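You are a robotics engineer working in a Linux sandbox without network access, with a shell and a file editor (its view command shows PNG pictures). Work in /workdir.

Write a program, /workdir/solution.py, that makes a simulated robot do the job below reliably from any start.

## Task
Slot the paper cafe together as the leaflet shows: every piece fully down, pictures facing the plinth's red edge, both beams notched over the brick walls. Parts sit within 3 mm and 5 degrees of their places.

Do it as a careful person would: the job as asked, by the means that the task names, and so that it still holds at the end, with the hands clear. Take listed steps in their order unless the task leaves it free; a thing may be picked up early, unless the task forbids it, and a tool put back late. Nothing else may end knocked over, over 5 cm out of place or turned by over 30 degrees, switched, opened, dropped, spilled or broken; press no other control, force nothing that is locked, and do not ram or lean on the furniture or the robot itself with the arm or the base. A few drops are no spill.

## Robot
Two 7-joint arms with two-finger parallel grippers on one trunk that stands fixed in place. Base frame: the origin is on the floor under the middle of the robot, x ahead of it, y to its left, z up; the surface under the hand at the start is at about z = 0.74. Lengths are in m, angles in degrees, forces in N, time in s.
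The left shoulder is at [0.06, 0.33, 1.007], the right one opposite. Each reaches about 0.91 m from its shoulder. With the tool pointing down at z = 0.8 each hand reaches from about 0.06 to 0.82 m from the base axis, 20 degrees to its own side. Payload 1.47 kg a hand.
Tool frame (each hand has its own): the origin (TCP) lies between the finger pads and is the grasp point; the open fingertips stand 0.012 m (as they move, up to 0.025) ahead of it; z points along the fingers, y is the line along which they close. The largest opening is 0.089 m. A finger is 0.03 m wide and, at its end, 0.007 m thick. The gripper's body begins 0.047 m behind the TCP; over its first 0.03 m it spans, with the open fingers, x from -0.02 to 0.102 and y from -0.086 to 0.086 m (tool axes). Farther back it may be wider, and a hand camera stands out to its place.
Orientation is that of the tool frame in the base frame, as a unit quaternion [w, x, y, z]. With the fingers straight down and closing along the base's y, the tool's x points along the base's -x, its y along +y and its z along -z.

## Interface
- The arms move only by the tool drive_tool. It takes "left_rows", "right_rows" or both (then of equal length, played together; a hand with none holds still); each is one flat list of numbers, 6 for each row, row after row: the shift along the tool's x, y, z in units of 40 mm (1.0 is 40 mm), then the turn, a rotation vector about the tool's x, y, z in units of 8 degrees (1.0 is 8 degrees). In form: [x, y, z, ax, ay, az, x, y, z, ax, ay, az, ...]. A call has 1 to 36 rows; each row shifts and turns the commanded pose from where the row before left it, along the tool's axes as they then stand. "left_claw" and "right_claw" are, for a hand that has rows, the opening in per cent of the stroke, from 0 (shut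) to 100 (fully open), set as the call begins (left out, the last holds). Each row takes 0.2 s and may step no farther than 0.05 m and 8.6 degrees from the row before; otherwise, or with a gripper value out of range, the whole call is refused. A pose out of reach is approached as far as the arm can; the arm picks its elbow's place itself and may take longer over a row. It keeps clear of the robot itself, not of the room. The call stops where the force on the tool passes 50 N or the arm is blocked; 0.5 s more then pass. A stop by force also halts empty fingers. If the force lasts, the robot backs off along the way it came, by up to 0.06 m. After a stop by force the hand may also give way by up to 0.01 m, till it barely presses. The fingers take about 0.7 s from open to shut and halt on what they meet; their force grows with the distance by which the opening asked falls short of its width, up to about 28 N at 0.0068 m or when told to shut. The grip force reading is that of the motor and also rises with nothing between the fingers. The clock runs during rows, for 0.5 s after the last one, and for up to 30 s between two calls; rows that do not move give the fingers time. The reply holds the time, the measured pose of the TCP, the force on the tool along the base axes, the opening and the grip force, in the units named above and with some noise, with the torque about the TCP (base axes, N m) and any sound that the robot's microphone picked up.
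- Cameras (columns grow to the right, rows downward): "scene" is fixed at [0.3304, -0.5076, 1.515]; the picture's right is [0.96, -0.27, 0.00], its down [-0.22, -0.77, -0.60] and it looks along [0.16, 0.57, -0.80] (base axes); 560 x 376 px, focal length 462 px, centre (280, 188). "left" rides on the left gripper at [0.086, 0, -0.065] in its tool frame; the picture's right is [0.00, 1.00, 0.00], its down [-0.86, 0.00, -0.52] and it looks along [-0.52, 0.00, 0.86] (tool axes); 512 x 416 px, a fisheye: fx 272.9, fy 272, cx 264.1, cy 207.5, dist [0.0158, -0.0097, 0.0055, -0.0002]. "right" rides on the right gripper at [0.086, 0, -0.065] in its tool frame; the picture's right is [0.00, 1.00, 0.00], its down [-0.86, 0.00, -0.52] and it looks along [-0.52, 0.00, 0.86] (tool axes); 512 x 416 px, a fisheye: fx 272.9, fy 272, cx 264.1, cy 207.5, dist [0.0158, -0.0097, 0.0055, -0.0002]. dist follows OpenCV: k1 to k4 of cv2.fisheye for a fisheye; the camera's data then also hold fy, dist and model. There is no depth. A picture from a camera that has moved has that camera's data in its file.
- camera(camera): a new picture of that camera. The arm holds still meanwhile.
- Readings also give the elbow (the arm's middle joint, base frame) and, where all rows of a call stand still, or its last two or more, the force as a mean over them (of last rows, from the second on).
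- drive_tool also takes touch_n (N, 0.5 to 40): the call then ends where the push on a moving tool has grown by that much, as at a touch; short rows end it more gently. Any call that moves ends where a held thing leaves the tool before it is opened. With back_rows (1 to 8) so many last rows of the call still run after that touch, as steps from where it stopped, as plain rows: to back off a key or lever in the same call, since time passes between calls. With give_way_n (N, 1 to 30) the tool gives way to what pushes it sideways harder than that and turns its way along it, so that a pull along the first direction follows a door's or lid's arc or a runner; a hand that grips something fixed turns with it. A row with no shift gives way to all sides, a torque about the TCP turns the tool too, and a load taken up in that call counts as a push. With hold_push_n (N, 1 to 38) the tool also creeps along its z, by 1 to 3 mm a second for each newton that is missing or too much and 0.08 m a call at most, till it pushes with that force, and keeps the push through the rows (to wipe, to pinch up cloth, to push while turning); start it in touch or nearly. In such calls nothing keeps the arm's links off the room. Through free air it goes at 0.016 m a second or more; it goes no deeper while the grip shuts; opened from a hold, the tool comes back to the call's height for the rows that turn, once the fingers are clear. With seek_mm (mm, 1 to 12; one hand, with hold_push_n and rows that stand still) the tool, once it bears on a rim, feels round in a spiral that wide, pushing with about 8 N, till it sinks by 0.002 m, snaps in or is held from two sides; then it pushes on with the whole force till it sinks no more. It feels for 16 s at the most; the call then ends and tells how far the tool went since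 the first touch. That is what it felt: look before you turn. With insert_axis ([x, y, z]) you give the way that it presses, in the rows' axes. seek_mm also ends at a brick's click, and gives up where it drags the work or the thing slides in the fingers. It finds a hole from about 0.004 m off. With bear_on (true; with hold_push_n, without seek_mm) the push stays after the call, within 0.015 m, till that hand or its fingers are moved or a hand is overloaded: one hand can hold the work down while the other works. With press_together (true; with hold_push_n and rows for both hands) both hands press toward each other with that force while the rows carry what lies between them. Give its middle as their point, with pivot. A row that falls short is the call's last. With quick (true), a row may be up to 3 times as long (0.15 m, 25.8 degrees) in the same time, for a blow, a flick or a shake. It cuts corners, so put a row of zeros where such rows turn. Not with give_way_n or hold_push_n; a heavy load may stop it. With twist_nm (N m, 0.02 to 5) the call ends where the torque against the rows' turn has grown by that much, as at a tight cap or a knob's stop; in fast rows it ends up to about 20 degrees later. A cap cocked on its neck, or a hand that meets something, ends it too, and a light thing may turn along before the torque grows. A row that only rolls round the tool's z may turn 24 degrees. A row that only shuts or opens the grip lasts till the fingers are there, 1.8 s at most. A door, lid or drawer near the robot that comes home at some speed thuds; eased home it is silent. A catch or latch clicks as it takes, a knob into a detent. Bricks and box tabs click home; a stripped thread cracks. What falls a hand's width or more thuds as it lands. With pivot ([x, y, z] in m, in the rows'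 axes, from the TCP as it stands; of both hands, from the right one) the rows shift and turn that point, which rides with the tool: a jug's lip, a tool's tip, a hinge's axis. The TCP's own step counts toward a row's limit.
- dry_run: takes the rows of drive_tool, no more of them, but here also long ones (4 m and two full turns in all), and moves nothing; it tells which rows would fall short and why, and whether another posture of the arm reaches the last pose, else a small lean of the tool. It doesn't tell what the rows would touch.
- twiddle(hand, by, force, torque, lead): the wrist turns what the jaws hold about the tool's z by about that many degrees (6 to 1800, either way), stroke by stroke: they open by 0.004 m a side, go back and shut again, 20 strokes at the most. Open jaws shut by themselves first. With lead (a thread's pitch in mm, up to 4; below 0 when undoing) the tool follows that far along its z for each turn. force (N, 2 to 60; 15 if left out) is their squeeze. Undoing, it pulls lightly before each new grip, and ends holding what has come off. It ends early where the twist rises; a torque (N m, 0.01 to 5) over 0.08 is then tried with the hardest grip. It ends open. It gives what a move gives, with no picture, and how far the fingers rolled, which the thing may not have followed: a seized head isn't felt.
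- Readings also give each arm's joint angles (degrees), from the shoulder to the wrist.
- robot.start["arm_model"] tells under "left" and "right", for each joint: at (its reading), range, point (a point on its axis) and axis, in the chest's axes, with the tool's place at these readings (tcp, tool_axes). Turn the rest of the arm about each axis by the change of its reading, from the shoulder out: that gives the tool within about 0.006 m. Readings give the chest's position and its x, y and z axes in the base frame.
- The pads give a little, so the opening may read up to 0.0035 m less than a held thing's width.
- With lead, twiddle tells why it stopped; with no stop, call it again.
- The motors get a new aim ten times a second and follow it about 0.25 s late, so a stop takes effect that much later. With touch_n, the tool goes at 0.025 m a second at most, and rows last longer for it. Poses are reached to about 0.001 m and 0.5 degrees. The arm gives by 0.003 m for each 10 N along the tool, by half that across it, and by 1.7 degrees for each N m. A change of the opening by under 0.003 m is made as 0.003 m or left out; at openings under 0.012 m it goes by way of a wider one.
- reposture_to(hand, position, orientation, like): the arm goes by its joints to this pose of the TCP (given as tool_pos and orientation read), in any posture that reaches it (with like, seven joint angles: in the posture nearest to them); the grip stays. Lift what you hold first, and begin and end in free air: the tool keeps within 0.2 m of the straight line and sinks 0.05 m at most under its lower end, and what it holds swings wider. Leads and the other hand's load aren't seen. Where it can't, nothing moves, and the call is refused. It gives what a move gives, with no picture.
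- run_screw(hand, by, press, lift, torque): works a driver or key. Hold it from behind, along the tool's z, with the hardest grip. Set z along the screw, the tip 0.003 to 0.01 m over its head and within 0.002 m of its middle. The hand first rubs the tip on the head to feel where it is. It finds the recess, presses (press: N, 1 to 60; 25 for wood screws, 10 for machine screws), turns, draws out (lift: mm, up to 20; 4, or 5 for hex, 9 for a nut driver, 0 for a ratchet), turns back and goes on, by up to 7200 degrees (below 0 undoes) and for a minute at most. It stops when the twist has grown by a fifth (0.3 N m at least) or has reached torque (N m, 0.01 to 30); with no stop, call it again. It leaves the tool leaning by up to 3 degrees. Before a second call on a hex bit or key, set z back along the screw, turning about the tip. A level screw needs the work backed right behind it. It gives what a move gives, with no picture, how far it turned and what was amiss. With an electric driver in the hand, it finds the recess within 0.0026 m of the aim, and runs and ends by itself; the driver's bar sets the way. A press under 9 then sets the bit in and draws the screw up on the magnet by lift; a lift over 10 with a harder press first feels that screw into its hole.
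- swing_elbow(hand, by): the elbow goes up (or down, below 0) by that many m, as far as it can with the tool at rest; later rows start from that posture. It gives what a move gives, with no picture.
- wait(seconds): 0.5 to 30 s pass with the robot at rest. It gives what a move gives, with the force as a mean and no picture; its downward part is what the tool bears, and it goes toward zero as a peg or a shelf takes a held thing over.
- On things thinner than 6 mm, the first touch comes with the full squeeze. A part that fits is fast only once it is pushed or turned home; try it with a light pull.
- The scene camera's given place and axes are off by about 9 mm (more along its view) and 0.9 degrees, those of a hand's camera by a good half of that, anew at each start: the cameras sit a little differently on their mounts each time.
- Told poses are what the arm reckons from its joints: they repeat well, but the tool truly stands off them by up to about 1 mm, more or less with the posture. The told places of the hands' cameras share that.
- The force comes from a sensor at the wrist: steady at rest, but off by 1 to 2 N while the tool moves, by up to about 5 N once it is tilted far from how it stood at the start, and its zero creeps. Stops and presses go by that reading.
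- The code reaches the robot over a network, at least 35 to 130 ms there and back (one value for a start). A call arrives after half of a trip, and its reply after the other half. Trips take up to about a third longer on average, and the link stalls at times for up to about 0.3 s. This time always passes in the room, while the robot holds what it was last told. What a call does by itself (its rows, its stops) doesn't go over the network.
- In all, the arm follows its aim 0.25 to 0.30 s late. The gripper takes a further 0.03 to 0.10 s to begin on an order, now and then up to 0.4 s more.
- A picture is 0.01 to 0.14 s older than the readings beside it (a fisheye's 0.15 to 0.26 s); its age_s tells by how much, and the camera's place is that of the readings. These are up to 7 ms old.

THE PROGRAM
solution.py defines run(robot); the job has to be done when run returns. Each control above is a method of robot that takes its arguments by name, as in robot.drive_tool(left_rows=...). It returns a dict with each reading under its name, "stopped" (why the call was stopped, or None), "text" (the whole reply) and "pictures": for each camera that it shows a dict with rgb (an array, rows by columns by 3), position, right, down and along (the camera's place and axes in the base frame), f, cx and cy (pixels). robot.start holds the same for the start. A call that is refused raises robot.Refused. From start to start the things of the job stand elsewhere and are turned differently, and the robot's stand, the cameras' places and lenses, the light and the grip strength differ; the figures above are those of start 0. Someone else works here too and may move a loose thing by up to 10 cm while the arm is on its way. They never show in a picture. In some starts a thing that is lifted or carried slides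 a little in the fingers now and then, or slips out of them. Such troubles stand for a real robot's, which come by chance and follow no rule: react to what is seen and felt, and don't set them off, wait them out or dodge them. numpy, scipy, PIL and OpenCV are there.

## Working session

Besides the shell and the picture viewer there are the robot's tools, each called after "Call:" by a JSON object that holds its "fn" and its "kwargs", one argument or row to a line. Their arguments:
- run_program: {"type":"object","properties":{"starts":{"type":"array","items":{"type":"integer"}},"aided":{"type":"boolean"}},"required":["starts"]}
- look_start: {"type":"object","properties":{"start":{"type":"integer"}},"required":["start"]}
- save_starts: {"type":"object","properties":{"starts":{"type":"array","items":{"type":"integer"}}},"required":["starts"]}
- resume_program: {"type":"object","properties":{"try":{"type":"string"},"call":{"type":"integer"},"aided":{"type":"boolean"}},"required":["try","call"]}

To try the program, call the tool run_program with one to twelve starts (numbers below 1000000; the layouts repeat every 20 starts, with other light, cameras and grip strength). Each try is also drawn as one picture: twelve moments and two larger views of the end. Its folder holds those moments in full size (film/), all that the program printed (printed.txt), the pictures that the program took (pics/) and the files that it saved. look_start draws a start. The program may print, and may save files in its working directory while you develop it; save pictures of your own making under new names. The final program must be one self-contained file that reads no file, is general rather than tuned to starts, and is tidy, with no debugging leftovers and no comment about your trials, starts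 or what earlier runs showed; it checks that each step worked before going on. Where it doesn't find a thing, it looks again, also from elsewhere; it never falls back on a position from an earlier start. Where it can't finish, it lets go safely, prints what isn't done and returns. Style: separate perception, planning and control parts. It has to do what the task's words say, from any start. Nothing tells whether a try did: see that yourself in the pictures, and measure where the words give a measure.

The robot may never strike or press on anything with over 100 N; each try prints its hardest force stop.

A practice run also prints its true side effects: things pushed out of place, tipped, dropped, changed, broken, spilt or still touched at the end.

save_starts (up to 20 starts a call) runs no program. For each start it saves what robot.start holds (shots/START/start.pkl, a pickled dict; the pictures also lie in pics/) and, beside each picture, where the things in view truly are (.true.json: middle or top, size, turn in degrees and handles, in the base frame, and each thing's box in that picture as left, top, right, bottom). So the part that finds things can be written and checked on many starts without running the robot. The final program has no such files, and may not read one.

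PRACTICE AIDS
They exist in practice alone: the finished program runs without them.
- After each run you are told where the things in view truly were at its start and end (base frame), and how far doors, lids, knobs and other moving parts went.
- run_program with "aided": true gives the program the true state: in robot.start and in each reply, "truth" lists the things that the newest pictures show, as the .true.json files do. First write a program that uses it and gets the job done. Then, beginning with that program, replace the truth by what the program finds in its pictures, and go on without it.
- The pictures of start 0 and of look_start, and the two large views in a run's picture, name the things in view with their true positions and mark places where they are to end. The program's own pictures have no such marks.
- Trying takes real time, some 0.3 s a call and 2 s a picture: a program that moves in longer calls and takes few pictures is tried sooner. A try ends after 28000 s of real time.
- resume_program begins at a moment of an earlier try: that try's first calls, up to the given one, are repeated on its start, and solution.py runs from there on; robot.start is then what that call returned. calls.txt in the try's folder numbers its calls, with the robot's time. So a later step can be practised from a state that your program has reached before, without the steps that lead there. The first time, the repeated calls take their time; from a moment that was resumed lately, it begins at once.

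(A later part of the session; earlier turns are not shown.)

View /workdir/view/a.png

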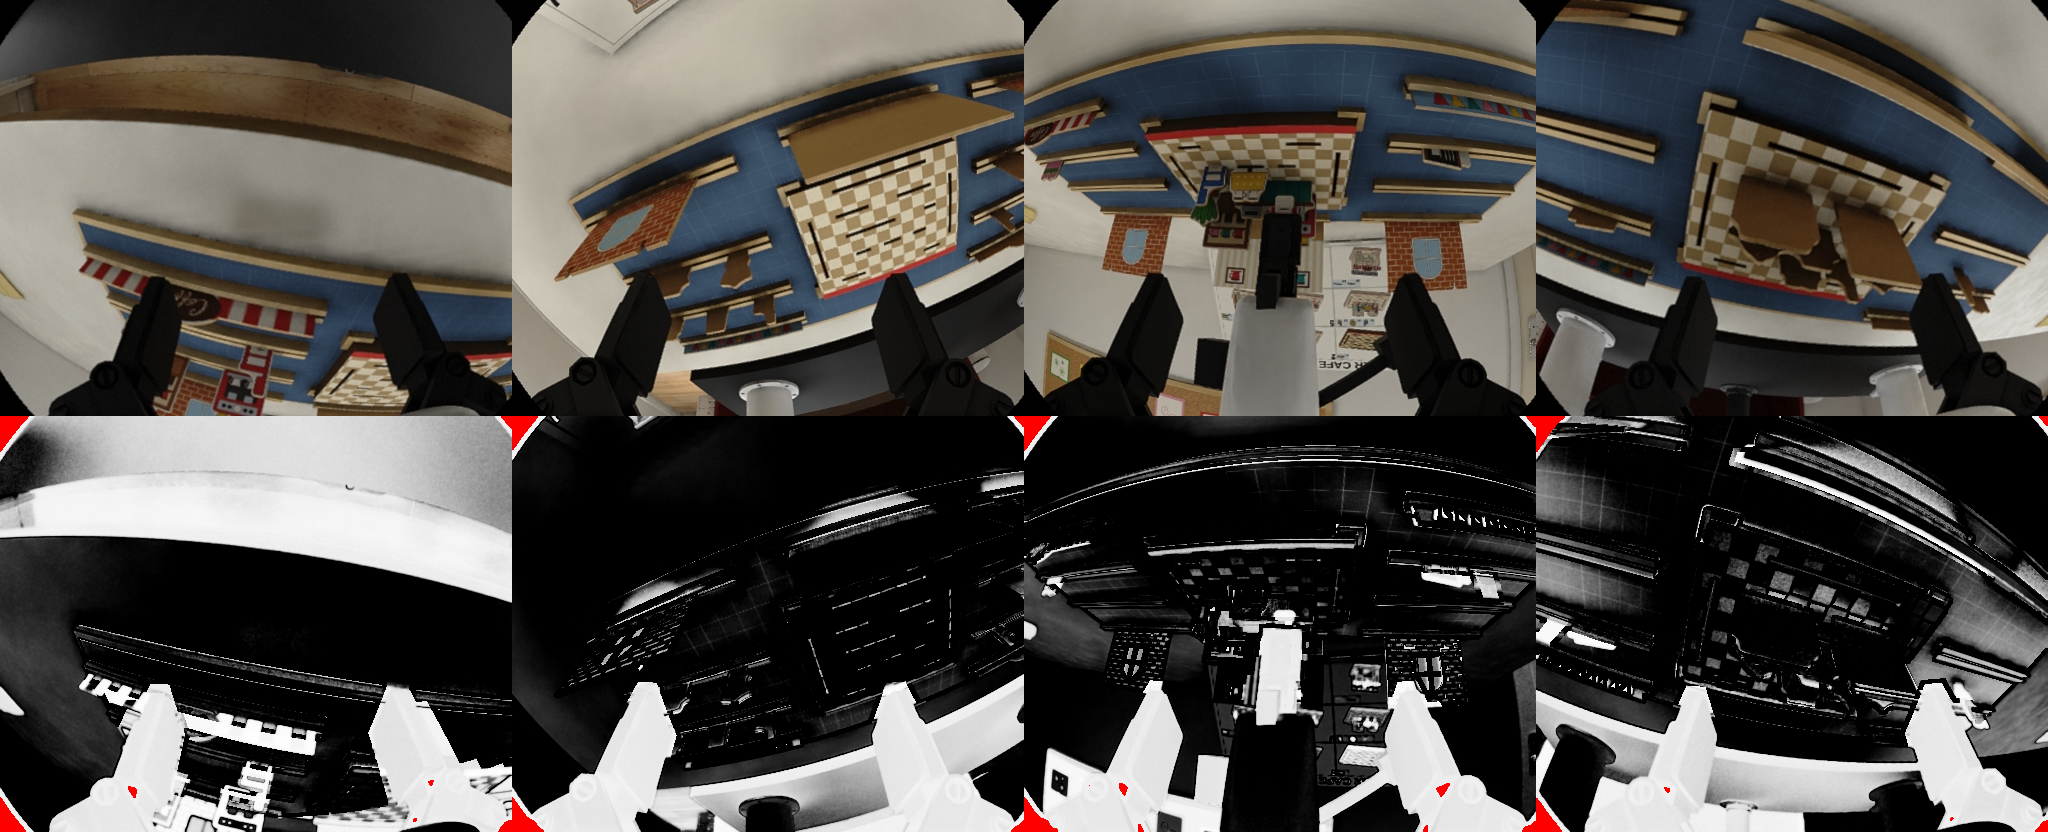

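```bash
cd /workdir; wc -l src/* dev/*.py; cat src/1_geometry* src/2_kit*
```

```text
   118 src/1_geometry.py
   235 src/2_kit.py
   354 src/3_perception.py
   392 src/4_planning.py
   186 src/5_control.py
   452 src/6_job.py
    21 dev/a1.py
    32 dev/a2.py
   108 dev/base.py
    49 dev/cal.py
   243 dev/drop1.py
    11 dev/ed.py
    27 dev/ex1.py
    33 dev/ex2.py
    26 dev/ex3.py
    50 dev/ex4.py
   216 dev/ex5.py
    11 dev/k1.py
    58 dev/lib.py
    28 dev/p1.py
    31 dev/p2.py
    24 dev/p3.py
    35 dev/p4.py
    24 dev/p5.py
   199 dev/proto.py
    38 dev/q1.py
   212 dev/stat1.py
   208 dev/stat2.py
     8 dev/t1.py
    22 dev/t2.py
     6 dev/t3.py
     9 dev/t4.py
    15 dev/t5.py
    20 dev/t6.py
    12 dev/t7.py
     8 dev/t8.py
    21 dev/t9.py
   101 dev/tail.py
     4 dev/v1.py
    14 dev/v2.py
    48 dev/v3.py
    31 dev/v4.py
    12 dev/v5.py
  1737 dev/whole.py
  5489 total
"""Slots the paper cafe together with two arms.

Lengths are in mm and angles in degrees. A pose is a 4x4 matrix; most functions also take stacks of them.
Unless named otherwise, poses are in the kit's frame: the origin is the middle of the plinth's top,
x points away from the red edge and z points up. In a piece's own frame the origin is the middle of
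its foot, x points to the right of its picture, y up the picture and z out of it.

Parts: geometry, the kit, perception, planning, control, the job.
"""
import itertools
from collections import namedtuple

import cv2
import numpy as np
from numpy.linalg import inv, norm
from scipy.optimize import least_squares
from scipy.spatial.transform import Rotation

RANDOM = np.random.default_rng(0)


# ---------------------------------------------------------------------------------------------
# Geometry
# ---------------------------------------------------------------------------------------------

def vector(*parts):
    return np.stack(np.broadcast_arrays(*parts), -1).astype(float)


def unit(v):
    return v / (norm(v, axis=-1, keepdims=True) + 1e-12)


def frame(position=(0, 0, 0), turn=(0, 0, 0)):
    """Pose from a position and a rotation vector."""
    position, turn = np.broadcast_arrays(position, turn)
    pose = np.zeros(position.shape[:-1] + (4, 4))
    matrices = Rotation.from_rotvec(np.radians(turn).reshape(-1, 3)).as_matrix()
    pose[..., :3, :3] = matrices.reshape(position.shape[:-1] + (3, 3))
    pose[..., :3, 3] = position
    pose[..., 3, 3] = 1
    return pose


def shift(x=0, y=0, z=0):
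    return frame(vector(x, y, z))


def spin(x=0, y=0, z=0):
    return frame(turn=vector(x, y, z))


def nudge(six):
    return frame(six[..., :3], six[..., 3:])


def six_of(pose):
    """Position and rotation vector of a pose: the inverse of nudge."""
    turn = Rotation.from_matrix(pose[..., :3, :3].reshape(-1, 3, 3)).as_rotvec(degrees=True)
    return np.concatenate([pose[..., :3, 3], turn.reshape(pose.shape[:-2] + (3,))], -1)


def apart(a, b):
    """Distance and angle between poses."""
    six = six_of(inv(a) @ b)
    return norm(six[..., :3], axis=-1), norm(six[..., 3:], axis=-1)


def carry(pose, points):
    return np.asarray(points) @ np.swapaxes(pose[..., :3, :3], -1, -2) + pose[..., None, :3, 3]


def combinations(*values):
    return np.array(list(itertools.product(*values)), float).T


DOWN, UP = spin(y=180), np.array([0, 0, 1.0])
COMPASS = spin(z=np.arange(0, 360, 30))[:, :3, 0]

Solid = namedtuple('Solid', 'pose half paint', defaults=[None])


def box(x, y, z, paint=None):
    """Solid that spans three ranges. Its paint is a colour or a function of points in the solid."""
    low, high = np.sort([x, y, z], axis=1).T
    return Solid(frame((low + high) / 2), (high - low) / 2, paint)


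def moved(pose, solids, grown=0):
    return [Solid(pose @ solid.pose, solid.half + grown, solid.paint) for solid in solids]


def gaps(poses, movers, obstacles, far=40):
    """Separation (pose, mover, obstacle) between boxes by their separating axes, capped at far."""
    a, half_a = poses[:, None] @ np.array([s.pose for s in movers]), np.array([s.half for s in movers])
    b, half_b = np.array([s.pose for s in obstacles]), np.array([s.half for s in obstacles])
    extent_a = (abs(a[..., :3, :3]) @ half_a[:, :, None])[..., 0]
    extent_b = (abs(b[:, :3, :3]) @ half_b[:, :, None])[..., 0]
    between = a[:, :, None, :3, 3] - b[:, :3, 3]
    result = np.minimum((abs(between) - extent_a[:, :, None] - extent_b).max(-1), far)
    n, i, j = np.nonzero(result < far)
    axes_a, axes_b = np.swapaxes(a[n, i, :3, :3], 1, 2), np.swapaxes(b[j, :3, :3], 1, 2)
    crossed = np.cross(axes_a[:, :, None], axes_b[:, None]).reshape(-1, 9, 3)
    crossed = np.where(norm(crossed, axis=-1, keepdims=True) > 1e-3, unit(crossed), axes_a[:, :1])
    axes = np.concatenate([axes_a, axes_b, crossed], 1)
    spans = (abs(axes @ between[n, i, j, :, None]) - abs(axes @ a[n, i, :3, :3]) @ half_a[i, :, None]
             - abs(axes @ b[j, :3, :3]) @ half_b[j, :, None])
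    result[n, i, j] = np.minimum(spans.max((1, 2)), far)
    return result


def strike(solid, origins, rays):
    """Where rays enter a solid: the distance (infinite for a miss) and the point in the solid's frame."""
    axes = solid.pose[:3, :3]
    start, along = (origins - solid.pose[:3, 3]) @ axes, rays @ axes + 1e-9
    middle, spread = -start / along, solid.half / abs(along)
    enter, leave = (middle - spread).max(-1), (middle + spread).min(-1)
    return np.where((enter < leave) & (enter > 0), enter, np.inf), start + enter[..., None] * along


# ---------------------------------------------------------------------------------------------
# The kit: what the pieces look like, where the leaflet puts them, and the board that holds them
# ---------------------------------------------------------------------------------------------

WHITE, GREY, BLACK, CREAM = (176, 168, 151), (146, 146, 141), (38, 36, 33), (172, 155, 116)
RED, PINK, YELLOW, ORANGE = (140, 45, 41), (172, 98, 108), (172, 135, 41), (135, 62, 38)
GREEN, TEAL, BLUE, SKY = (62, 99, 50), (40, 90, 82), (52, 71, 110), (122, 146, 158)
BROWN, TAN, UMBER, BRICK = (92, 55, 38), (118, 82, 46), (56, 40, 32), (140, 68, 36)
KRAFT, MAT, TILE, SAND = (160, 132, 90), (51, 67, 84), (198, 184, 154), (152, 126, 84)

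THICKNESS, TAB_DEPTH, NOTCH_DEPTH, SQUARE = 3, 12, 10, 15
BOARD_TOP, TABLE_TOP = -16, -27
RAILS = [(x, side * 222, 98) for x in (-110, -45, 30, 120) for side in (1, -1)] + [(127, 0, 80)]
STANDING = spin(z=-90) @ spin(x=90)


def rect(colour, left, right, bottom, top):
    return colour, [(left, bottom), (right, bottom), (right, top), (left, top)]


def oval(colour, x, y, across, up=None):
    angles = np.radians(np.arange(0, 360, 15))
    return colour, vector(x + across * np.cos(angles), y + (up or across) * np.sin(angles))


def mug(colour, x, y):
    return colour, [(x - 4.5, y), (x + 4.5, y), (x + 3.4, y + 1.5), (x + 4.4, y + 9.5), (x - 4.4, y + 9.5),
                    (x - 3.4, y + 1.5)]


def mirrored(points):
    return [(-x, y) for x, y in points]


def symmetric(right_half):
    return right_half + mirrored(right_half[::-1])


def notch(x, mouth, floor):
    lead = (mouth + floor) / 2
    return [(x + 4.5, mouth), (x + 2, lead), (x + 2, floor), (x - 2, floor), (x - 2, lead), (x - 4.5, mouth)]


class Artwork:
    """A cutout's outline and print as a picture, and weighted samples of it for matching."""
    SCALE = 4

    def __init__(self, tab, outline, shapes, both_sides=False):
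        self.tab, self.both_sides = tab, both_sides
        self.width, self.height = 2 * max(abs(x) for x, _ in outline), max(y for _, y in outline)
        if tab:
            outline = [(1.5 - tab / 2, 0), (tab / 2 - 1.5, 0), (tab / 2, 2), (tab / 2, TAB_DEPTH), *outline,
                       (-tab / 2, TAB_DEPTH), (-tab / 2, 2)]
        size = int(self.height * self.SCALE) + 1, int(self.width * self.SCALE) + 1
        self.picture, self.mask = np.full(size + (3,), WHITE, np.uint8), np.zeros(size, np.uint8)
        for canvas, layers in ((self.picture, shapes), (self.mask, [(1, outline)])):
            for colour, points in layers:
                corners = np.round(np.add(points, (self.width / 2, 0)) * self.SCALE).astype(np.int32)
                cv2.fillPoly(canvas, [corners], colour)
        rows, columns = np.nonzero(self.mask)
        self.points = vector(columns / self.SCALE - self.width / 2, rows / self.SCALE, 0)
        self.centre, self.balance = shift(y=self.height / 2), self.points.mean(0, keepdims=True)
        faces = (-THICKNESS / 2, THICKNESS / 2)
        self.solids = [box((-self.width / 2, self.width / 2), (TAB_DEPTH * bool(tab), self.height), faces)]
        if tab:
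            self.solids.append(box((-tab / 2, tab / 2), (0, TAB_DEPTH), faces))
        self.drawn = box((-self.width / 2, self.width / 2), (0, self.height), faces, self.paint)
        self.rough, self.fine = self.swatch(140, 2.0, 0, 0), self.swatch(1300, 0.6, 3, 1.5)
        contour = cv2.findContours(self.mask, cv2.RETR_EXTERNAL, cv2.CHAIN_APPROX_NONE)[0][0][:, 0] / self.SCALE
        contour = contour[::len(contour) // 40]
        self.rim = np.r_[vector(contour[:, 0] - self.width / 2, contour[:, 1], 0), self.rough.points[::8]]

    def paint(self, points):
        rows, columns = ((points[:, 1::-1] + (self.height / 2, self.width / 2)) * self.SCALE).astype(int).T
        printed = (abs(points[:, 2]) if self.both_sides else points[:, 2]) > THICKNESS / 2 - 0.01
        colours = np.where(printed[:, None], self.picture[rows, columns], KRAFT)
        return np.where(self.mask[rows, columns, None], colours, np.nan)

    def swatch(self, count, blur, edge_bias, margin):
        """Samples that crowd round the print's edges. Those in the margin lie just outside the cutout."""
        pad = round(margin * self.SCALE)
        mask, picture = np.pad(self.mask, pad), np.pad(self.picture, ((pad, pad), (pad, pad), (0, 0)), 'edge')
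        picture = cv2.GaussianBlur(np.float32(picture), (0, 0), blur * self.SCALE)
        contrast = cv2.morphologyEx(mask * (picture.mean(-1) + 100), cv2.MORPH_GRADIENT, np.ones((7, 7)))
        rows, columns = np.nonzero(cv2.dilate(mask, np.ones((2 * pad + 1, 2 * pad + 1))))
        odds = np.cumsum(1 + edge_bias * np.minimum(contrast[rows, columns] / 60, 1))
        chosen = np.searchsorted(odds, (np.arange(count) + RANDOM.random(count)) * odds[-1] / count)
        rows, columns = rows[chosen], columns[chosen]
        front = picture[rows, columns]
        back = front if self.both_sides else np.broadcast_to(KRAFT, front.shape)
        points = vector(columns - pad, rows - pad, 0) / self.SCALE - (self.width / 2, 0, 0)
        return Swatch(points, np.float32([back, front]), mask[rows, columns] > 0, THICKNESS / 2, blur > 1)


Swatch = namedtuple('Swatch', 'points colours inside relief soft')


def chair(colour, facing):
    turned = list if facing > 0 else mirrored
    outline = [(12.3, 12), (12.6, 35), (3, 36), (-2, 40), (-2.2, 54), (-12.3, 54), (-12.3, 12)]
    bars = [(-11, -3, 37, 52.7), (-11, -7.8, 12, 37), (7.8, 10.8, 12, 29), (-11, 12, 28.3, 34), (-8, 8, 17.8, 20.2)]
    return Artwork(16, turned(outline)[::facing], [(colour, turned(rect(colour, *bar)[1])) for bar in bars]
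                   + [rect(BROWN, -3.5, 3.5, 12, 13.2)])


def brick_wall():
    courses = [(row, 12 + 8 * row) for row in range(13)]
    return Artwork(80, symmetric([(60, 12), (60, 112), *notch(40, 112, 102)]), [
        rect(CREAM, -60, 60, 12, 112),
        *(rect(BRICK, x + 0.6, x + 15.4, y + 0.4, y + 7.2) for row, y in courses
          for x in range(-64 - row % 2 * 8, 64, 16)),
        rect(WHITE, -22.2, 22.2, 37.5, 74), oval(WHITE, 0, 74, 22.2), rect(SKY, -20.2, 20.2, 39.5, 74),
        oval(SKY, 0, 74, 20.2), rect(WHITE, -0.8, 0.8, 39, 95), rect(WHITE, -21, 21, 65.8, 67.4)], True)


def cafe_pieces():
    """The pieces in the leaflet's order, each with its place on the plinth."""
    beam = [*notch(80, 0, NOTCH_DEPTH)[::-1], (91, 0), (91, 27)]
    flags = (RED, YELLOW, TEAL, PINK, RED, YELLOW, RED, PINK, TEAL, YELLOW, RED)
    blooms = ((-13.2, 33), (-4.4, 35), (4.6, 32), (13, 33.8))
    espresso = Artwork(34, symmetric([(25.5, 12), (25.5, 61), (19.5, 66), (18.5, 72)]), [
        rect(RED, -24.4, 24.4, 12, 61.6), rect(GREY, -20, 20, 47.6, 58.6), rect(BLACK, -17, 17, 18, 44),
        rect(GREY, -20, 20, 14.6, 18), oval(WHITE, 0, 53.2, 3.7),
        *(oval(BLACK, x, 53.2, 2.2) for x in (-14, -8, 8, 14)), *(mug(WHITE, x, 18.6) for x in (-9, 8.4)),
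        *(rect(GREY, x - 4.4, x + 4.4, 36.4, 44) for x in (-8.7, 8.7)),
        *(mug(YELLOW, x, 61.6) for x in (-14, -1, 12))])
    dresser = Artwork(40, symmetric([(26.5, 12), (26.5, 79)]), [
        rect(BROWN, -25.3, 25.3, 12, 77.4), rect(CREAM, -21, 21, 56.4, 73), rect(CREAM, -21, 21, 37.4, 54),
        rect(TAN, -21, -1.8, 14.6, 33.4), rect(TAN, 1.8, 21, 14.6, 33.4),
        mug(RED, -14, 56.6), mug(TEAL, 0, 56.6), mug(PINK, 13.4, 56.6),
        *(rect(UMBER, x - 4.4, x + 4.4, 37.4, 48.4) for x in (-13.5, 0.4, 13.4))])
    counter = Artwork(56, [(38, 12), (38, 34), (40, 36), (40, 41), (33, 44), (31.5, 53.5), (11, 53.5), (9, 45),
                           (2, 42), (-5, 44), (-9, 52), (-18, 59), (-27, 53), (-32, 44), (-40, 41), (-40, 36),
                           (-38, 34), (-38, 12)], [
        oval(GREY, -18.3, 40, 12, 15), rect(PINK, -26.4, -10, 41, 48), rect(GREY, 11.8, 31.2, 40, 52),
        rect(BLACK, 14.6, 28.2, 47, 50.4), rect(TEAL, -36.7, 36.7, 12, 36), rect(BROWN, -39.4, 39.4, 36, 40)])
    plant = Artwork(14.5, symmetric([(11, 12), (13.8, 30), (12, 37), (15.5, 52), (15, 58), (6, 61), (1, 65)]), [
        (GREEN, symmetric([(4.5, 31), (10, 39), (14, 49), (14.3, 56), (9, 56), (7, 59.5), (3, 59), (1, 63.5)])),
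        (ORANGE, symmetric([(9.5, 12), (11, 28), (12.3, 28), (12.3, 31.5)]))])
    table = Artwork(20, symmetric([(14.5, 12), (18.5, 19), (16.5, 39), (13, 43), (12.5, 49.5)]), [
        rect(BLACK, -13, 13, 11.6, 14), rect(BLACK, -1.7, 1.7, 14, 19), (YELLOW, symmetric([(17.2, 19), (15.5, 38)])),
        *(oval(CREAM, x, y, 1.1) for x in (-10.2, -3.4, 3.4, 10.2) for y in (24, 32)),
        rect(UMBER, -11.5, -2.5, 47, 48), rect(UMBER, 2.5, 11.5, 47, 48)])
    flowers = Artwork(28, symmetric([(19.5, 12), (19.5, 35), (17, 38.7), (4, 40)]), [
        *(oval(GREEN, x, 25.8, 4.8, 4.2) for x, _ in blooms), rect(PINK, -18, 18, 12, 23),
        *(oval(PINK, x, y, 4.4) for x, y in blooms), *(oval(YELLOW, x, y, 1.4) for x, y in blooms)])
    chalkboard = Artwork(22, symmetric([(15.5, 12), (12, 48.5)]), [
        (BROWN, symmetric([(14.3, 12), (11, 47)])), (BLACK, symmetric([(14, 14), (11.2, 44.5)])),
        mug(WHITE, -0.7, 30.5), *(rect(GREY, -8.2, x, y, y + 1.2) for x, y in ((6, 17), (4.4, 21), (3.4, 25)))])
    striped = Artwork(100, symmetric([(74, 12), (74, 112)]), [
        *(rect(CREAM, x, x + 4.8, 40, 112) for x in range(-75, 75, 10)), rect(TAN, -74, 74, 12, 40),
        *(rect(colour, x - size, x + size, 97 - size, 93 + size) for x in (-44, 44)
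          for colour, size in ((UMBER, 13), (WHITE, 11.2))),
        rect(TEAL, -50.5, -40, 88.5, 100.5), rect(RED, 37.5, 48, 88.5, 100.5),
        oval(UMBER, 0, 96, 10), oval(WHITE, 0, 96, 8.4)])
    bunting = Artwork(0, symmetric(beam), [
        rect(SKY, -91, 91, 0, 27),
        *((colour, [(x - 6, 23.2), (x + 6, 23.2), (x, 6)]) for colour, x in zip(flags, range(-70, 71, 14)))], True)
    awning = Artwork(0, symmetric(beam + [(28.5, 27), (22, 33), (12, 36.8), (4, 38)]), [
        *(rect(RED, x, x + 9.8, 0, 27) for x in range(-95, 95, 20)), oval(UMBER, 0, 22, 29, 15)])
    bricks, tabbed, notched = brick_wall(), -TAB_DEPTH, 100 - 2 * NOTCH_DEPTH
    return [Piece(name, art, frame((x, y, z), (0, 0, yaw)) @ STANDING) for name, art, x, y, z, yaw in (
        ('espresso machine', espresso, 36, 36, tabbed, 0), ('dresser', dresser, 36, -34, tabbed, 0),
        ('pot plant', plant, 9, -52, tabbed, 0), ('counter', counter, 9, 20, tabbed, 0),
        ('blue chair', chair(BLUE, -1), -19, -37, tabbed, 0), ('round table', table, -19, -2, tabbed, 0),
        ('red chair', chair(RED, 1), -19, 33, tabbed, 0),
        ('flower box', flowers, -52, 50, tabbed, 0), ('chalkboard', chalkboard, -52, -54, tabbed, 0),
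        ('striped wall', striped, 64, 0, tabbed, 0),
        ('left brick wall', bricks, 0, 80, tabbed, 90), ('right brick wall', bricks, 0, -80, tabbed, -90),
        ('bunting beam', bunting, 40, 0, notched, 0), ('awning beam', awning, -40, 0, notched, 0))]


class Piece:
    """A cutout: its seat, its pose (None while that is unknown) and where it was last known to be."""

    def __init__(self, name, art, seat):
        self.name, self.art, self.seat = name, art, seat
        self.seats = [seat, seat @ spin(y=180)] if art.both_sides else [seat]
        self.depth, self.is_wall = TAB_DEPTH if art.tab else 2 * NOTCH_DEPTH, 'wall' in name
        self.slot = moved(seat, [box((-art.tab / 2, art.tab / 2), (0, TAB_DEPTH + 2), (-2, 2))])[0]
        self.pose, self.last_seen, self.attempts = None, seat[:3, 3], 0

    def lose(self, pose):
        self.pose, self.last_seen = None, (pose @ self.art.centre)[:3, 3]

    def nearest_seat(self):
        return min(self.seats, key=lambda seat: apart(seat, self.pose)[1])

    def within(self, distance, angle, pivot):
        if self.pose is None:
            return False
        off, turned = apart(self.nearest_seat() @ pivot, self.pose @ pivot)
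        return off < distance and turned < angle

    def in_slot(self):
        return bool(self.art.tab) and self.within(4, 9, np.eye(4))

    def seated(self):
        """Within the job's limits, with room for error. Walls have to stand truer, for the beams to fit."""
        return self.within(2.3, 1.5 if self.is_wall else 4.5, self.art.centre)

    def rail_place(self):
        """Its upright pose in the rail that it stands in, if any."""
        x, y, z = self.pose[:3, 3]
        for rail_x, rail_y, half in RAILS:
            if abs(x - rail_x) < 3 and abs(y - rail_y) < half and abs(z - BOARD_TOP) < 3:
                for place in shift(rail_x, y, BOARD_TOP) @ STANDING @ spin(y=np.array([0, 180])):
                    if apart(place, self.pose)[1] < 9:
                        return place
        return None


def kit_solids(pieces):
    """The plinth, the board with its rails and brackets, and the table."""
    def floor(points):
        light = np.floor(points[:, :2] / SQUARE).sum(-1, keepdims=True) % 2 == 0
        colours = np.where(points[:, :1] < -66, RED, np.where(light, TILE, SAND))
        colours[points[:, 2] < 7.99] = UMBER
        colours[distance_to([piece.slot for piece in pieces], points * (1, 1, 0)) < 0] = BLACK
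        return colours

    solids = [box((-75, 75), (-92, 92), (BOARD_TOP, 0), floor),
              box((-140, 150), (-325, 325), (BOARD_TOP - 1, BOARD_TOP), MAT),
              box((-145, 155), (-330, 330), (TABLE_TOP, BOARD_TOP - 0.1), KRAFT)]
    for (x, y, half), side in itertools.product(RAILS, (1, -1)):
        solids.append(box((x + 2 * side, x + 8 * side), (y - half, y + half), (BOARD_TOP, -5), KRAFT))
    for x, y in itertools.product((1, -1), (1, -1)):
        solids.append(box((58 * x, 81 * x), (75 * y, 98 * y), (BOARD_TOP, -8), KRAFT))
    return solids


TABLE = box((-600, 600), (-700, 700), (TABLE_TOP - 40, TABLE_TOP))
LEAFLET = box((235, 600), (-400, 400), (TABLE_TOP, 250))
```

```bash
cd /workdir; cat src/3_perception*
```

```text
# ---------------------------------------------------------------------------------------------
# Perception: pictures are compared with a model of the scene
# ---------------------------------------------------------------------------------------------

OPPONENT = np.float32([[1 / 3, 1, 0.5], [1 / 3, -1, 0.5], [1 / 3, 0, -1]])
PIECE_TOLERANCE, SCENE_TOLERANCE = np.float32([0.24, 0.14, 0.14]), np.float32([0.25, 0.07, 0.08])
SHADE, HUE_LIMIT = np.float32([1, -0.1, -0.05]), 0.06


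def tones(rgb):
    """Log brightness and two log hues, so that light and shade only add a constant."""
    return np.log(np.asarray(rgb, np.float32) + 40) @ OPPONENT


def mismatch(difference, tolerance):
    """From 0 for equal tones to 1 for unrelated ones."""
    squared = np.square(difference) @ tolerance ** -2
    return squared / (squared + 1)


class View:
    """A picture with its lens, the camera's pose, and what is known to lie before that camera."""

    def __init__(self, picture):
        self.rgb = np.asarray(picture['rgb'], np.float32)
        self.focal = np.float32([picture['f'], picture.get('fy', picture['f'])])
        self.centre = np.float32([picture['cx'], picture['cy']])
        self.fisheye = picture.get('model') == 'fisheye'
        self.distortion = np.float32([*picture['dist'][::-1], 1]) if self.fisheye else None
        axes = Rotation.from_matrix(np.column_stack([picture[key] for key in ('right', 'down', 'along')]))
        self.told = frame(np.multiply(picture['position'], 1000), axes.as_rotvec(degrees=True))
        self.pose = self.told
        self.tones = [tones(cv2.GaussianBlur(self.rgb, (0, 0), blur)) for blur in (0.5, 2.2)]
        self.lit = self.tones[1][..., 0] > np.log(42)
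        self.depth = np.float32(1e5) * self.lit
        self.novelty = np.full(self.depth.shape, 0.7, np.float32)

    def pixels(self, points):
        """Projects points that are given in the camera's frame."""
        radius = np.hypot(points[..., 0], points[..., 1]) + 1e-6
        if self.fisheye:
            angle = np.arctan2(radius, points[..., 2])
            scale = angle * np.polyval(self.distortion, angle * angle) / radius
        else:
            scale = 1 / np.maximum(points[..., 2], 1e-3)
        return points[..., :2] * scale[..., None] * self.focal + self.centre

    def rays(self, pixels):
        """Directions, in the fisheye camera's frame, of pixels."""
        plane = (pixels - self.centre) / self.focal
        radius = angle = norm(plane, axis=-1, keepdims=True) + 1e-9
        for _ in range(3):
            angle = radius / np.polyval(self.distortion, angle * angle)
        return np.concatenate([plane / radius * np.sin(angle), np.cos(angle)], -1)

    def expect(self, scenery, hands):
        """Draws the known scene to learn what it hides and which pixels it does not explain."""
        height, width = self.depth.shape
        rays = self.rays(vector(*np.meshgrid(range(width), range(height)))).reshape(-1, 3) @ self.pose[:3, :3].T
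        depth, colours, faces, level = render([TABLE, *scenery, *hands], self.pose[:3, 3], rays)
        seen, expected, known = self.tones[0].reshape(-1, 3), tones(colours), np.isfinite(colours[:, 0])
        cast = np.median((seen - expected)[known & level], 0) if (known & level).sum() > 1000 else 0
        self.tones = [image - np.float32(cast) for image in self.tones]
        seen = self.tones[0].reshape(-1, 3)
        for face in np.unique(faces[known & ~level]):
            pixels = np.nonzero(faces == face)[0]
            expected[pixels] += np.clip(np.median(seen[pixels] - expected[pixels], 0), (-1, -0.1, -0.1), (0.2, 0.2, 0.2))
        spots = self.pose[:3, 3] + depth[:, None] * rays
        table = ~known & (abs(spots - (0, 0, TABLE_TOP)) < (210, 400, 0.1)).all(-1)
        expected[~known] = np.median(seen[table], 0) if table.any() else tones(WHITE)
        seen, expected = self.tones[0], expected.reshape(height, width, 3)
        shadowed = tones(0.55 * np.maximum(np.exp(expected @ inv(OPPONENT)) - 40, 0))
        low, high = cv2.erode(expected, np.ones((5, 5))), cv2.dilate(expected, np.ones((5, 5)))
        depth_of_shadow = np.clip((low - seen)[..., :1] / np.maximum((expected - shadowed)[..., :1], 0.01), 0, 1)
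        seen = seen + depth_of_shadow * (expected - shadowed)
        excess = seen - np.clip(seen, low - np.float32([0.03, 0.03, 0.03]), high + np.float32([0.05, 0.03, 0.03]))
        contrast = cv2.morphologyEx(self.tones[0][..., 0], cv2.MORPH_GRADIENT, np.ones((7, 7)))
        missing = np.clip(1 - 3 * contrast / np.clip((high - low)[..., 0], 1e-3, 0.4), 0, 1)
        missing *= ((high - low)[..., 0] > 0.2) & (cv2.erode(known.reshape(height, width) * 1.0, np.ones((5, 5))) > 0)
        self.novelty = np.maximum(mismatch(excess, SCENE_TOLERANCE), missing)
        plinth = known & (abs(spots[:, 2]) < 0.01)
        self.plinth_missing = plinth.sum() > 3000 and self.novelty.ravel()[plinth].mean() > 0.4
        self.depth = np.float32(depth.reshape(height, width)) * self.lit
        self.familiar = (known | table).reshape(height, width)


def lookup(image, pixels, how=cv2.INTER_LINEAR):
    return cv2.remap(image, np.ascontiguousarray(pixels, np.float32), None, how)


def render(solids, origin, rays):
    """For each ray: how far it goes, the colour (NaN if unpainted) and number of the face it meets,
    and whether that face looks up."""
    depth, colours = np.full(len(rays), 1e6), np.full((len(rays), 3), np.nan)
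    faces, level = np.zeros(len(rays), int), np.zeros(len(rays), bool)
    for number, solid in enumerate(solids):
        towards = solid.pose[:3, 3] - origin
        beyond = towards @ towards - solid.half @ solid.half
        near = np.nonzero(rays @ towards > (np.sqrt(beyond) if beyond > 0 else -np.inf))[0]
        distance, points = strike(solid, origin, rays[near])
        hit = distance < depth[near]
        near, distance, points = near[hit], distance[hit], points[hit]
        paint = np.nan if solid.paint is None else solid.paint
        if callable(paint):
            paint = paint(points * 0.9999)
            hit = np.isfinite(paint[:, 0])
            near, distance, points, paint = near[hit], distance[hit], points[hit], paint[hit]
        axis = (abs(points) - solid.half).argmax(-1)
        depth[near], colours[near], faces[near] = distance, paint, 3 * number + axis
        level[near] = abs(solid.pose[2, axis]) > 0.9
    return depth, colours, faces, level


def overlay(swatch, poses, view):
    """Lays a swatch over a picture at each pose. For each sample: its pixel, its share of the picture (a full
    view from 200 mm counts as one), its tones, and by how much the pixel's tones differ, shade aside."""
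    seen = inv(view.pose) @ poses
    facing = -(seen[:, :3, 2] * seen[:, :3, 3]).sum(-1)
    spots = carry(np.float32(seen @ shift(z=np.sign(facing) * swatch.relief)), np.float32(swatch.points))
    pixels, distance = view.pixels(spots), np.sqrt(np.square(spots) @ np.ones(3, np.float32))
    area = np.float32(abs(facing)[:, None] / len(swatch.points)) / distance * (200 / np.maximum(distance, 150)) ** 2
    area *= lookup(view.depth, pixels, cv2.INTER_NEAREST) > distance - 1.5
    expected = tones(swatch.colours)[(facing > 0).astype(int)]
    difference = lookup(view.tones[swatch.soft], pixels) - expected
    inner = (area * swatch.inside)[:, None]
    shade = inner @ difference / (inner.sum(-1, keepdims=True) + 1e-9)
    light = shade[..., :1] * SHADE
    return pixels, area, expected, difference - light - np.clip(shade - light, -HUE_LIMIT, HUE_LIMIT)


def weigh(swatch, poses, views, presumption=0):
    """For each pose: by how much the swatch explains the pixels it covers better than the known scene does,
    and stands out from those around it. A presumption that the thing is there discounts the known scene."""
    gain = np.zeros(len(poses))
    for view, first in itertools.product(views, range(0, len(poses), 400)):
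        pixels, area, _, difference = overlay(swatch, poses[first:first + 400], view)
        wrong, novelty = mismatch(difference, PIECE_TOLERANCE), np.maximum(lookup(view.novelty, pixels), presumption)
        gain[first:first + 400] += (area * np.where(swatch.inside, novelty - wrong, wrong - 0.55)).sum(-1)
    return gain


class Sighting(namedtuple('Sighting', 'pose gain cover likeness')):
    """A fitted pose. Cover tells how much of the thing shows, likeness how well that agrees with its model."""

    def sure(self, least_cover=0.06):
        return self.likeness > 0.58 and self.gain > 0.06 * self.cover and self.cover > least_cover


def likeness(area, inside, expected, difference):
    """A print is judged by its correlation with the picture, a plain face by its evenness and its outline."""
    inner, outer = (area * part / (area @ part + 1e-9) for part in (inside, ~inside))
    drawn = (expected - inner @ expected) / PIECE_TOLERANCE
    seen, wrong = drawn + difference / PIECE_TOLERANCE, mismatch(difference, PIECE_TOLERANCE)
    shared, pattern, scatter = (inner @ (a * b).sum(-1) for a, b in ((drawn, seen), (drawn, drawn), (seen, seen)))
    return shared / np.sqrt(pattern * scatter) if pattern > 0.3 else 0.35 + (outer - inner) @ wrong


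def sighting(swatch, pose, views, gain):
    overlays = [[part[0] for part in overlay(swatch, pose[None], view)[1:]] for view in views]
    cover = np.array([area @ swatch.inside for area, _, _ in overlays]) + 1e-9
    alike = [likeness(area, swatch.inside, *rest) for area, *rest in overlays]
    return Sighting(pose, gain, cover.sum(), np.average(alike, weights=cover))


def climb(score, poses, spread, pivot, rounds, brood, keep):
    """Improves the best few poses by ever smaller random steps about a pivot. Returns them, best first."""
    scores = score(poses)
    best = np.argsort(-scores)[:keep]
    poses, scores = poses[best], scores[best]
    rows = np.arange(len(poses))
    for scale in np.geomspace(1, 0.1, rounds):
        steps = RANDOM.normal(size=(len(poses), brood, 6)) * spread * scale
        trials = poses[:, None] @ pivot @ nudge(steps * (RANDOM.random(steps.shape) < 0.7)) @ inv(pivot)
        tried = score(trials.reshape(-1, 4, 4)).reshape(len(poses), brood)
        winners = tried.argmax(1)
        better = tried[rows, winners] > scores
        poses[better], scores[better] = trials[rows, winners][better], tried[rows, winners][better]
    return poses[np.argsort(-scores)]


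def distance_to(solids, points):
    """Distance of points from the nearest solid, negative inside it."""
    nearest = np.full(points.shape[:-1], 50, np.float32)
    for solid in solids:
        beyond = abs(carry(np.float32(inv(solid.pose)), points)) - np.float32(solid.half)
        nearest = np.minimum(nearest, np.maximum(np.maximum(beyond[..., 0], beyond[..., 1]), beyond[..., 2]))
    return nearest


class Finder:
    """Finds one cutout in some views. Without supports it is presumed to be about where it is looked for.
    With them it may be anywhere, but has to rest on them, or in a slot, without sinking in."""

    def __init__(self, art, views, supports=(), slots=()):
        self.art, self.views, self.supports, self.slots = art, views, supports, slots
        self.presumption = 0 if supports else 0.6

    def implausibility(self, poses):
        if not self.supports:
            return 0
        points = carry(np.float32(poses), np.float32(self.art.rim))
        distance, lowered = distance_to(self.supports, points), distance_to(self.supports, points - np.float32(2 * UP))
        in_slot = distance_to(self.slots, points) < 1
        distance[in_slot], lowered[in_slot] = THICKNESS / 2, 0
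        clear = np.maximum(distance - 2.5, 0)
        sunk, afloat = np.clip(1.2 - distance, 0, 3).mean(-1), (clear + 5 * np.maximum(lowered - distance + 1, 0)).min(-1)
        spread = (points - carry(poses, self.art.balance)) @ np.float32(COMPASS.T)
        toppling = -(spread - 6 * clear[..., None]).max(1).min(-1) * ~in_slot.any(-1)
        return len(self.views) * (0.15 * sunk + 0.008 * np.minimum(afloat, 20) + 0.003 * np.clip(toppling - 3, 0, 30))

    def rough(self, poses):
        return weigh(self.art.rough, poses, self.views, self.presumption) - self.implausibility(poses)

    def fine(self, poses):
        return weigh(self.art.fine, poses, self.views, self.presumption) - self.implausibility(poses)

    def polish(self, poses, freedom, pivot):
        """The best of some roughly right poses, fitted closely along the free axes."""
        spread = np.array([1, 1, 1, 2, 2, 1.5]) * (np.asarray(freedom) > 0)
        pose = climb(self.fine, climb(self.fine, poses, 1.5 * spread, pivot, 8, 16, 4), 0.7 * spread, pivot, 12, 30, 1)
        return sighting(self.art.fine, pose[0], self.views, self.fine(pose)[0])

    def near(self, guesses, doubt, pivot):
        """Doubt tells how far the guesses may be off along and about each axis of the pivot."""
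        guesses = np.reshape(guesses, (-1, 4, 4))
        steps = nudge(RANDOM.uniform(-1, 1, (800 // len(guesses), 1, 6)) * doubt)
        poses = (guesses @ pivot @ steps @ inv(pivot)).reshape(-1, 4, 4)
        poses = climb(self.rough, poses, np.minimum(np.divide(doubt, 2), 4), pivot, 6, 16, 12)
        return self.polish(np.concatenate([guesses, poses]), doubt, pivot)

    def in_rails(self, taken):
        """The piece stands in a rail, beside the solids that are already taken."""
        places = np.array([shift(x, y + along, BOARD_TOP) @ STANDING for x, y, half in RAILS
                           for along in np.arange(-half, half, 3)])
        places = places[distance_to(taken, carry(places, self.art.rough.points)).min(-1) > 0]
        freedom = np.array([2, 0, 0, 2, 0, 0])
        poses = climb(self.rough, places, freedom, np.eye(4), 4, 10, 24)
        return self.polish(poses, freedom, np.eye(4))

    def anywhere(self, around, radius):
        """The piece may lie in any pose within the radius of a place."""
        centre, size = self.art.centre, max(self.art.width, self.art.height)
        middles = self.likely_spots(around, radius, size, 9000)
        poses = frame(middles, Rotation.random(len(middles), RANDOM).as_rotvec(degrees=True))
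        heading, flip, *slope = RANDOM.uniform((0, 0, -12, -12), (360, 2, 12, 12), (len(middles) // 3, 4)).T
        poses[::3] = frame(middles[::3], vector(*slope, 0)) @ spin(z=heading) @ spin(y=180 * np.floor(flip))
        poses[1::3] = frame(middles[1::3], vector(*slope, 0)) @ spin(z=heading) @ STANDING
        spread = np.array([size / 10 + 3, size / 10 + 3, 4, 12, 12, 12])
        poses = climb(self.rough, poses @ inv(centre), spread, centre, 8, 8, 240)
        poses = distinct(climb(self.rough, poses, spread / 2, centre, 8, 16, 60), centre, 6)
        flip, roll = combinations((0, 180), range(0, 360, 90))
        poses = (poses[:, None] @ centre @ spin(y=flip) @ spin(z=roll) @ inv(centre)).reshape(-1, 4, 4)
        poses = distinct(climb(self.rough, poses, spread * 0.6, centre, 14, 16, 48), centre, 6)
        return max((self.polish(pose[None], np.ones(6), centre) for pose in poses), key=lambda found: found.gain)

    def likely_spots(self, around, radius, size, count):
        """Random spots, most of them where every view shows something unexplained."""
        steps = np.arange(-radius, radius, 4.0)
        x, y, z = np.meshgrid(around[0] + steps, around[1] + steps, np.arange(TABLE_TOP, 115, 4.0), indexing='ij')
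        spots = vector(x, y, z).reshape(len(steps), -1, 3)
        votes = np.zeros(spots.shape[:2])
        for view in self.views:
            seen = carry(inv(view.pose), spots)
            pixels = view.pixels(seen)
            visible = lookup(view.depth, pixels, cv2.INTER_NEAREST) > norm(seen, axis=-1)
            votes += visible * (lookup(cv2.GaussianBlur(view.novelty, (0, 0), size / 12), pixels) - 0.1)
        odds = np.maximum(votes.ravel(), 1e-3) ** 4
        return spots.reshape(-1, 3)[RANDOM.choice(len(odds), count, p=odds / odds.sum())]


def distinct(poses, centre, count):
    kept = [poses[0]]
    for pose in poses:
        distance, angle = apart(np.array(kept) @ centre, pose @ centre)
        if len(kept) < count and ((distance > 8) | (angle > 25)).all():
            kept.append(pose)
    return np.array(kept)


def kit_swatch(solids):
    """Samples of the bare kit as it looks from above, smoothed so that the chequer does not show."""
    x, y = np.meshgrid(np.arange(-140, 151, 2.0), np.arange(-326, 327, 2.0))
    spots = vector(x, y, -1e5).reshape(-1, 3)
    depth, colours, _, _ = render(solids, np.array([0, 0, 1e5]), unit(spots))
    spots = unit(spots) * depth[:, None] + (0, 0, 1e5)
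    colours = cv2.GaussianBlur(colours.reshape(x.shape + (3,)), (0, 0), 1.5).reshape(-1, 3)
    odds = np.where((abs(spots[:, :2]) < (90, 107)).all(-1), 4.0, 1.0)
    chosen = RANDOM.choice(len(spots), 700, p=odds / odds.sum())
    return Swatch(spots[chosen], np.float32([colours[chosen]] * 2), np.ones(len(chosen), bool), 0, True)


def find_kit(swatch, views, guess, reach, turn):
    """The kit's pose within reach and turn of a guess, in the frame that the views are given in."""
    count = int(np.clip(reach * reach * turn / 400, 300, 30000))
    poses = guess @ nudge(RANDOM.uniform(-1, 1, (count, 6)) * (reach, reach, 0, 0, 0, turn))
    sparse = swatch._replace(points=swatch.points[:150], colours=swatch.colours[:, :150], inside=swatch.inside[:150])
    for samples, spread, effort in ((sparse, (15, 15, 0, 0, 0, 6), (6, 12, 80)), (swatch, (6, 6, 3, 0, 0, 2), (12, 20, 5))):
        poses = climb(lambda tried: weigh(samples, tried, views), poses, np.array(spread), np.eye(4), *effort)
    return sighting(swatch, poses[0], views, weigh(swatch, poses[:1], views)[0])


def chequer_corners(view, kit, reach):
    """The chequer's corners (on the plinth, in the picture) within reach of where the kit's pose puts them."""
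    grain, half, slack = 0.4, 11, int(reach / 0.4)
    signs = np.sign(np.arange(-half, half + 1, dtype=np.float32))
    template = cv2.GaussianBlur(np.outer(signs, signs), (0, 0), 1.5)
    steps = np.arange(-half - slack, half + slack + 1) * grain
    patch, to_camera = vector(*np.meshgrid(steps, steps, indexing='ij'), 0), inv(view.pose) @ kit
    grey, corners, found = view.rgb.mean(-1), [], []
    for i, j in itertools.product(range(-3, 5), range(-5, 6)):
        corner = vector(i, j, 0) * SQUARE
        scores = cv2.matchTemplate(lookup(grey, view.pixels(carry(to_camera, patch + corner))),
                                   template * (-1) ** (i + j), cv2.TM_CCOEFF_NORMED)
        a, b = np.unravel_index(scores.argmax(), scores.shape)
        if scores[a, b] > 0.88 and 0 < min(a, b) and max(a, b) < 2 * slack:
            offset = vector(a + summit(*scores[a - 1:a + 2, b]), b + summit(*scores[a, b - 1:b + 2]), slack)
            corners.append(corner)
            found.append(corner + (offset - slack) * grain)
    return np.reshape(corners, (-1, 3)), view.pixels(carry(to_camera, np.reshape(found, (-1, 3))))


def summit(before, middle, after):
    return 0.5 * (before - after) / (before - 2 * middle + after - 1e-9)


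def fit_plinth(view, kit, doubt, reach):
    """The kit's pose refined on the chequer's corners, or None if too few of them show."""
    for slack in (reach, 1.6):
        corners, pixels = chequer_corners(view, kit, slack)
        if len(corners) < 8:
            return None

        def residuals(steps):
            errors = view.pixels(carry(inv(view.pose) @ kit @ nudge(steps * doubt), corners)) - pixels
            return np.r_[errors.ravel() / 0.2, steps]

        fit = least_squares(residuals, np.zeros(6), loss='soft_l1')
        kit = kit @ nudge(fit.x * doubt)
    return kit if np.median(abs(fit.fun)) < 1.5 else None


def calibrate(mount, kit, sightings):
    """A camera's pose on its hand and the kit's pose, from tool poses and the kit as seen at each."""
    def solution(x):
        return mount @ nudge(x[:6]), kit @ nudge(np.r_[x[6:9], 0, 0, x[9]])

    def residuals(x):
        camera, plinth = solution(x)
        errors = six_of(np.array([inv(plinth) @ tool @ camera @ seen for tool, seen in sightings]))
        return np.r_[(errors / (0.25, 0.25, 0.25, 0.15, 0.15, 0.08)).ravel(), x[:6] / (6, 6, 6, 0.7, 0.7, 0.7)]

    return solution(least_squares(residuals, np.zeros(10), loss='soft_l1', f_scale=2).x)
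```

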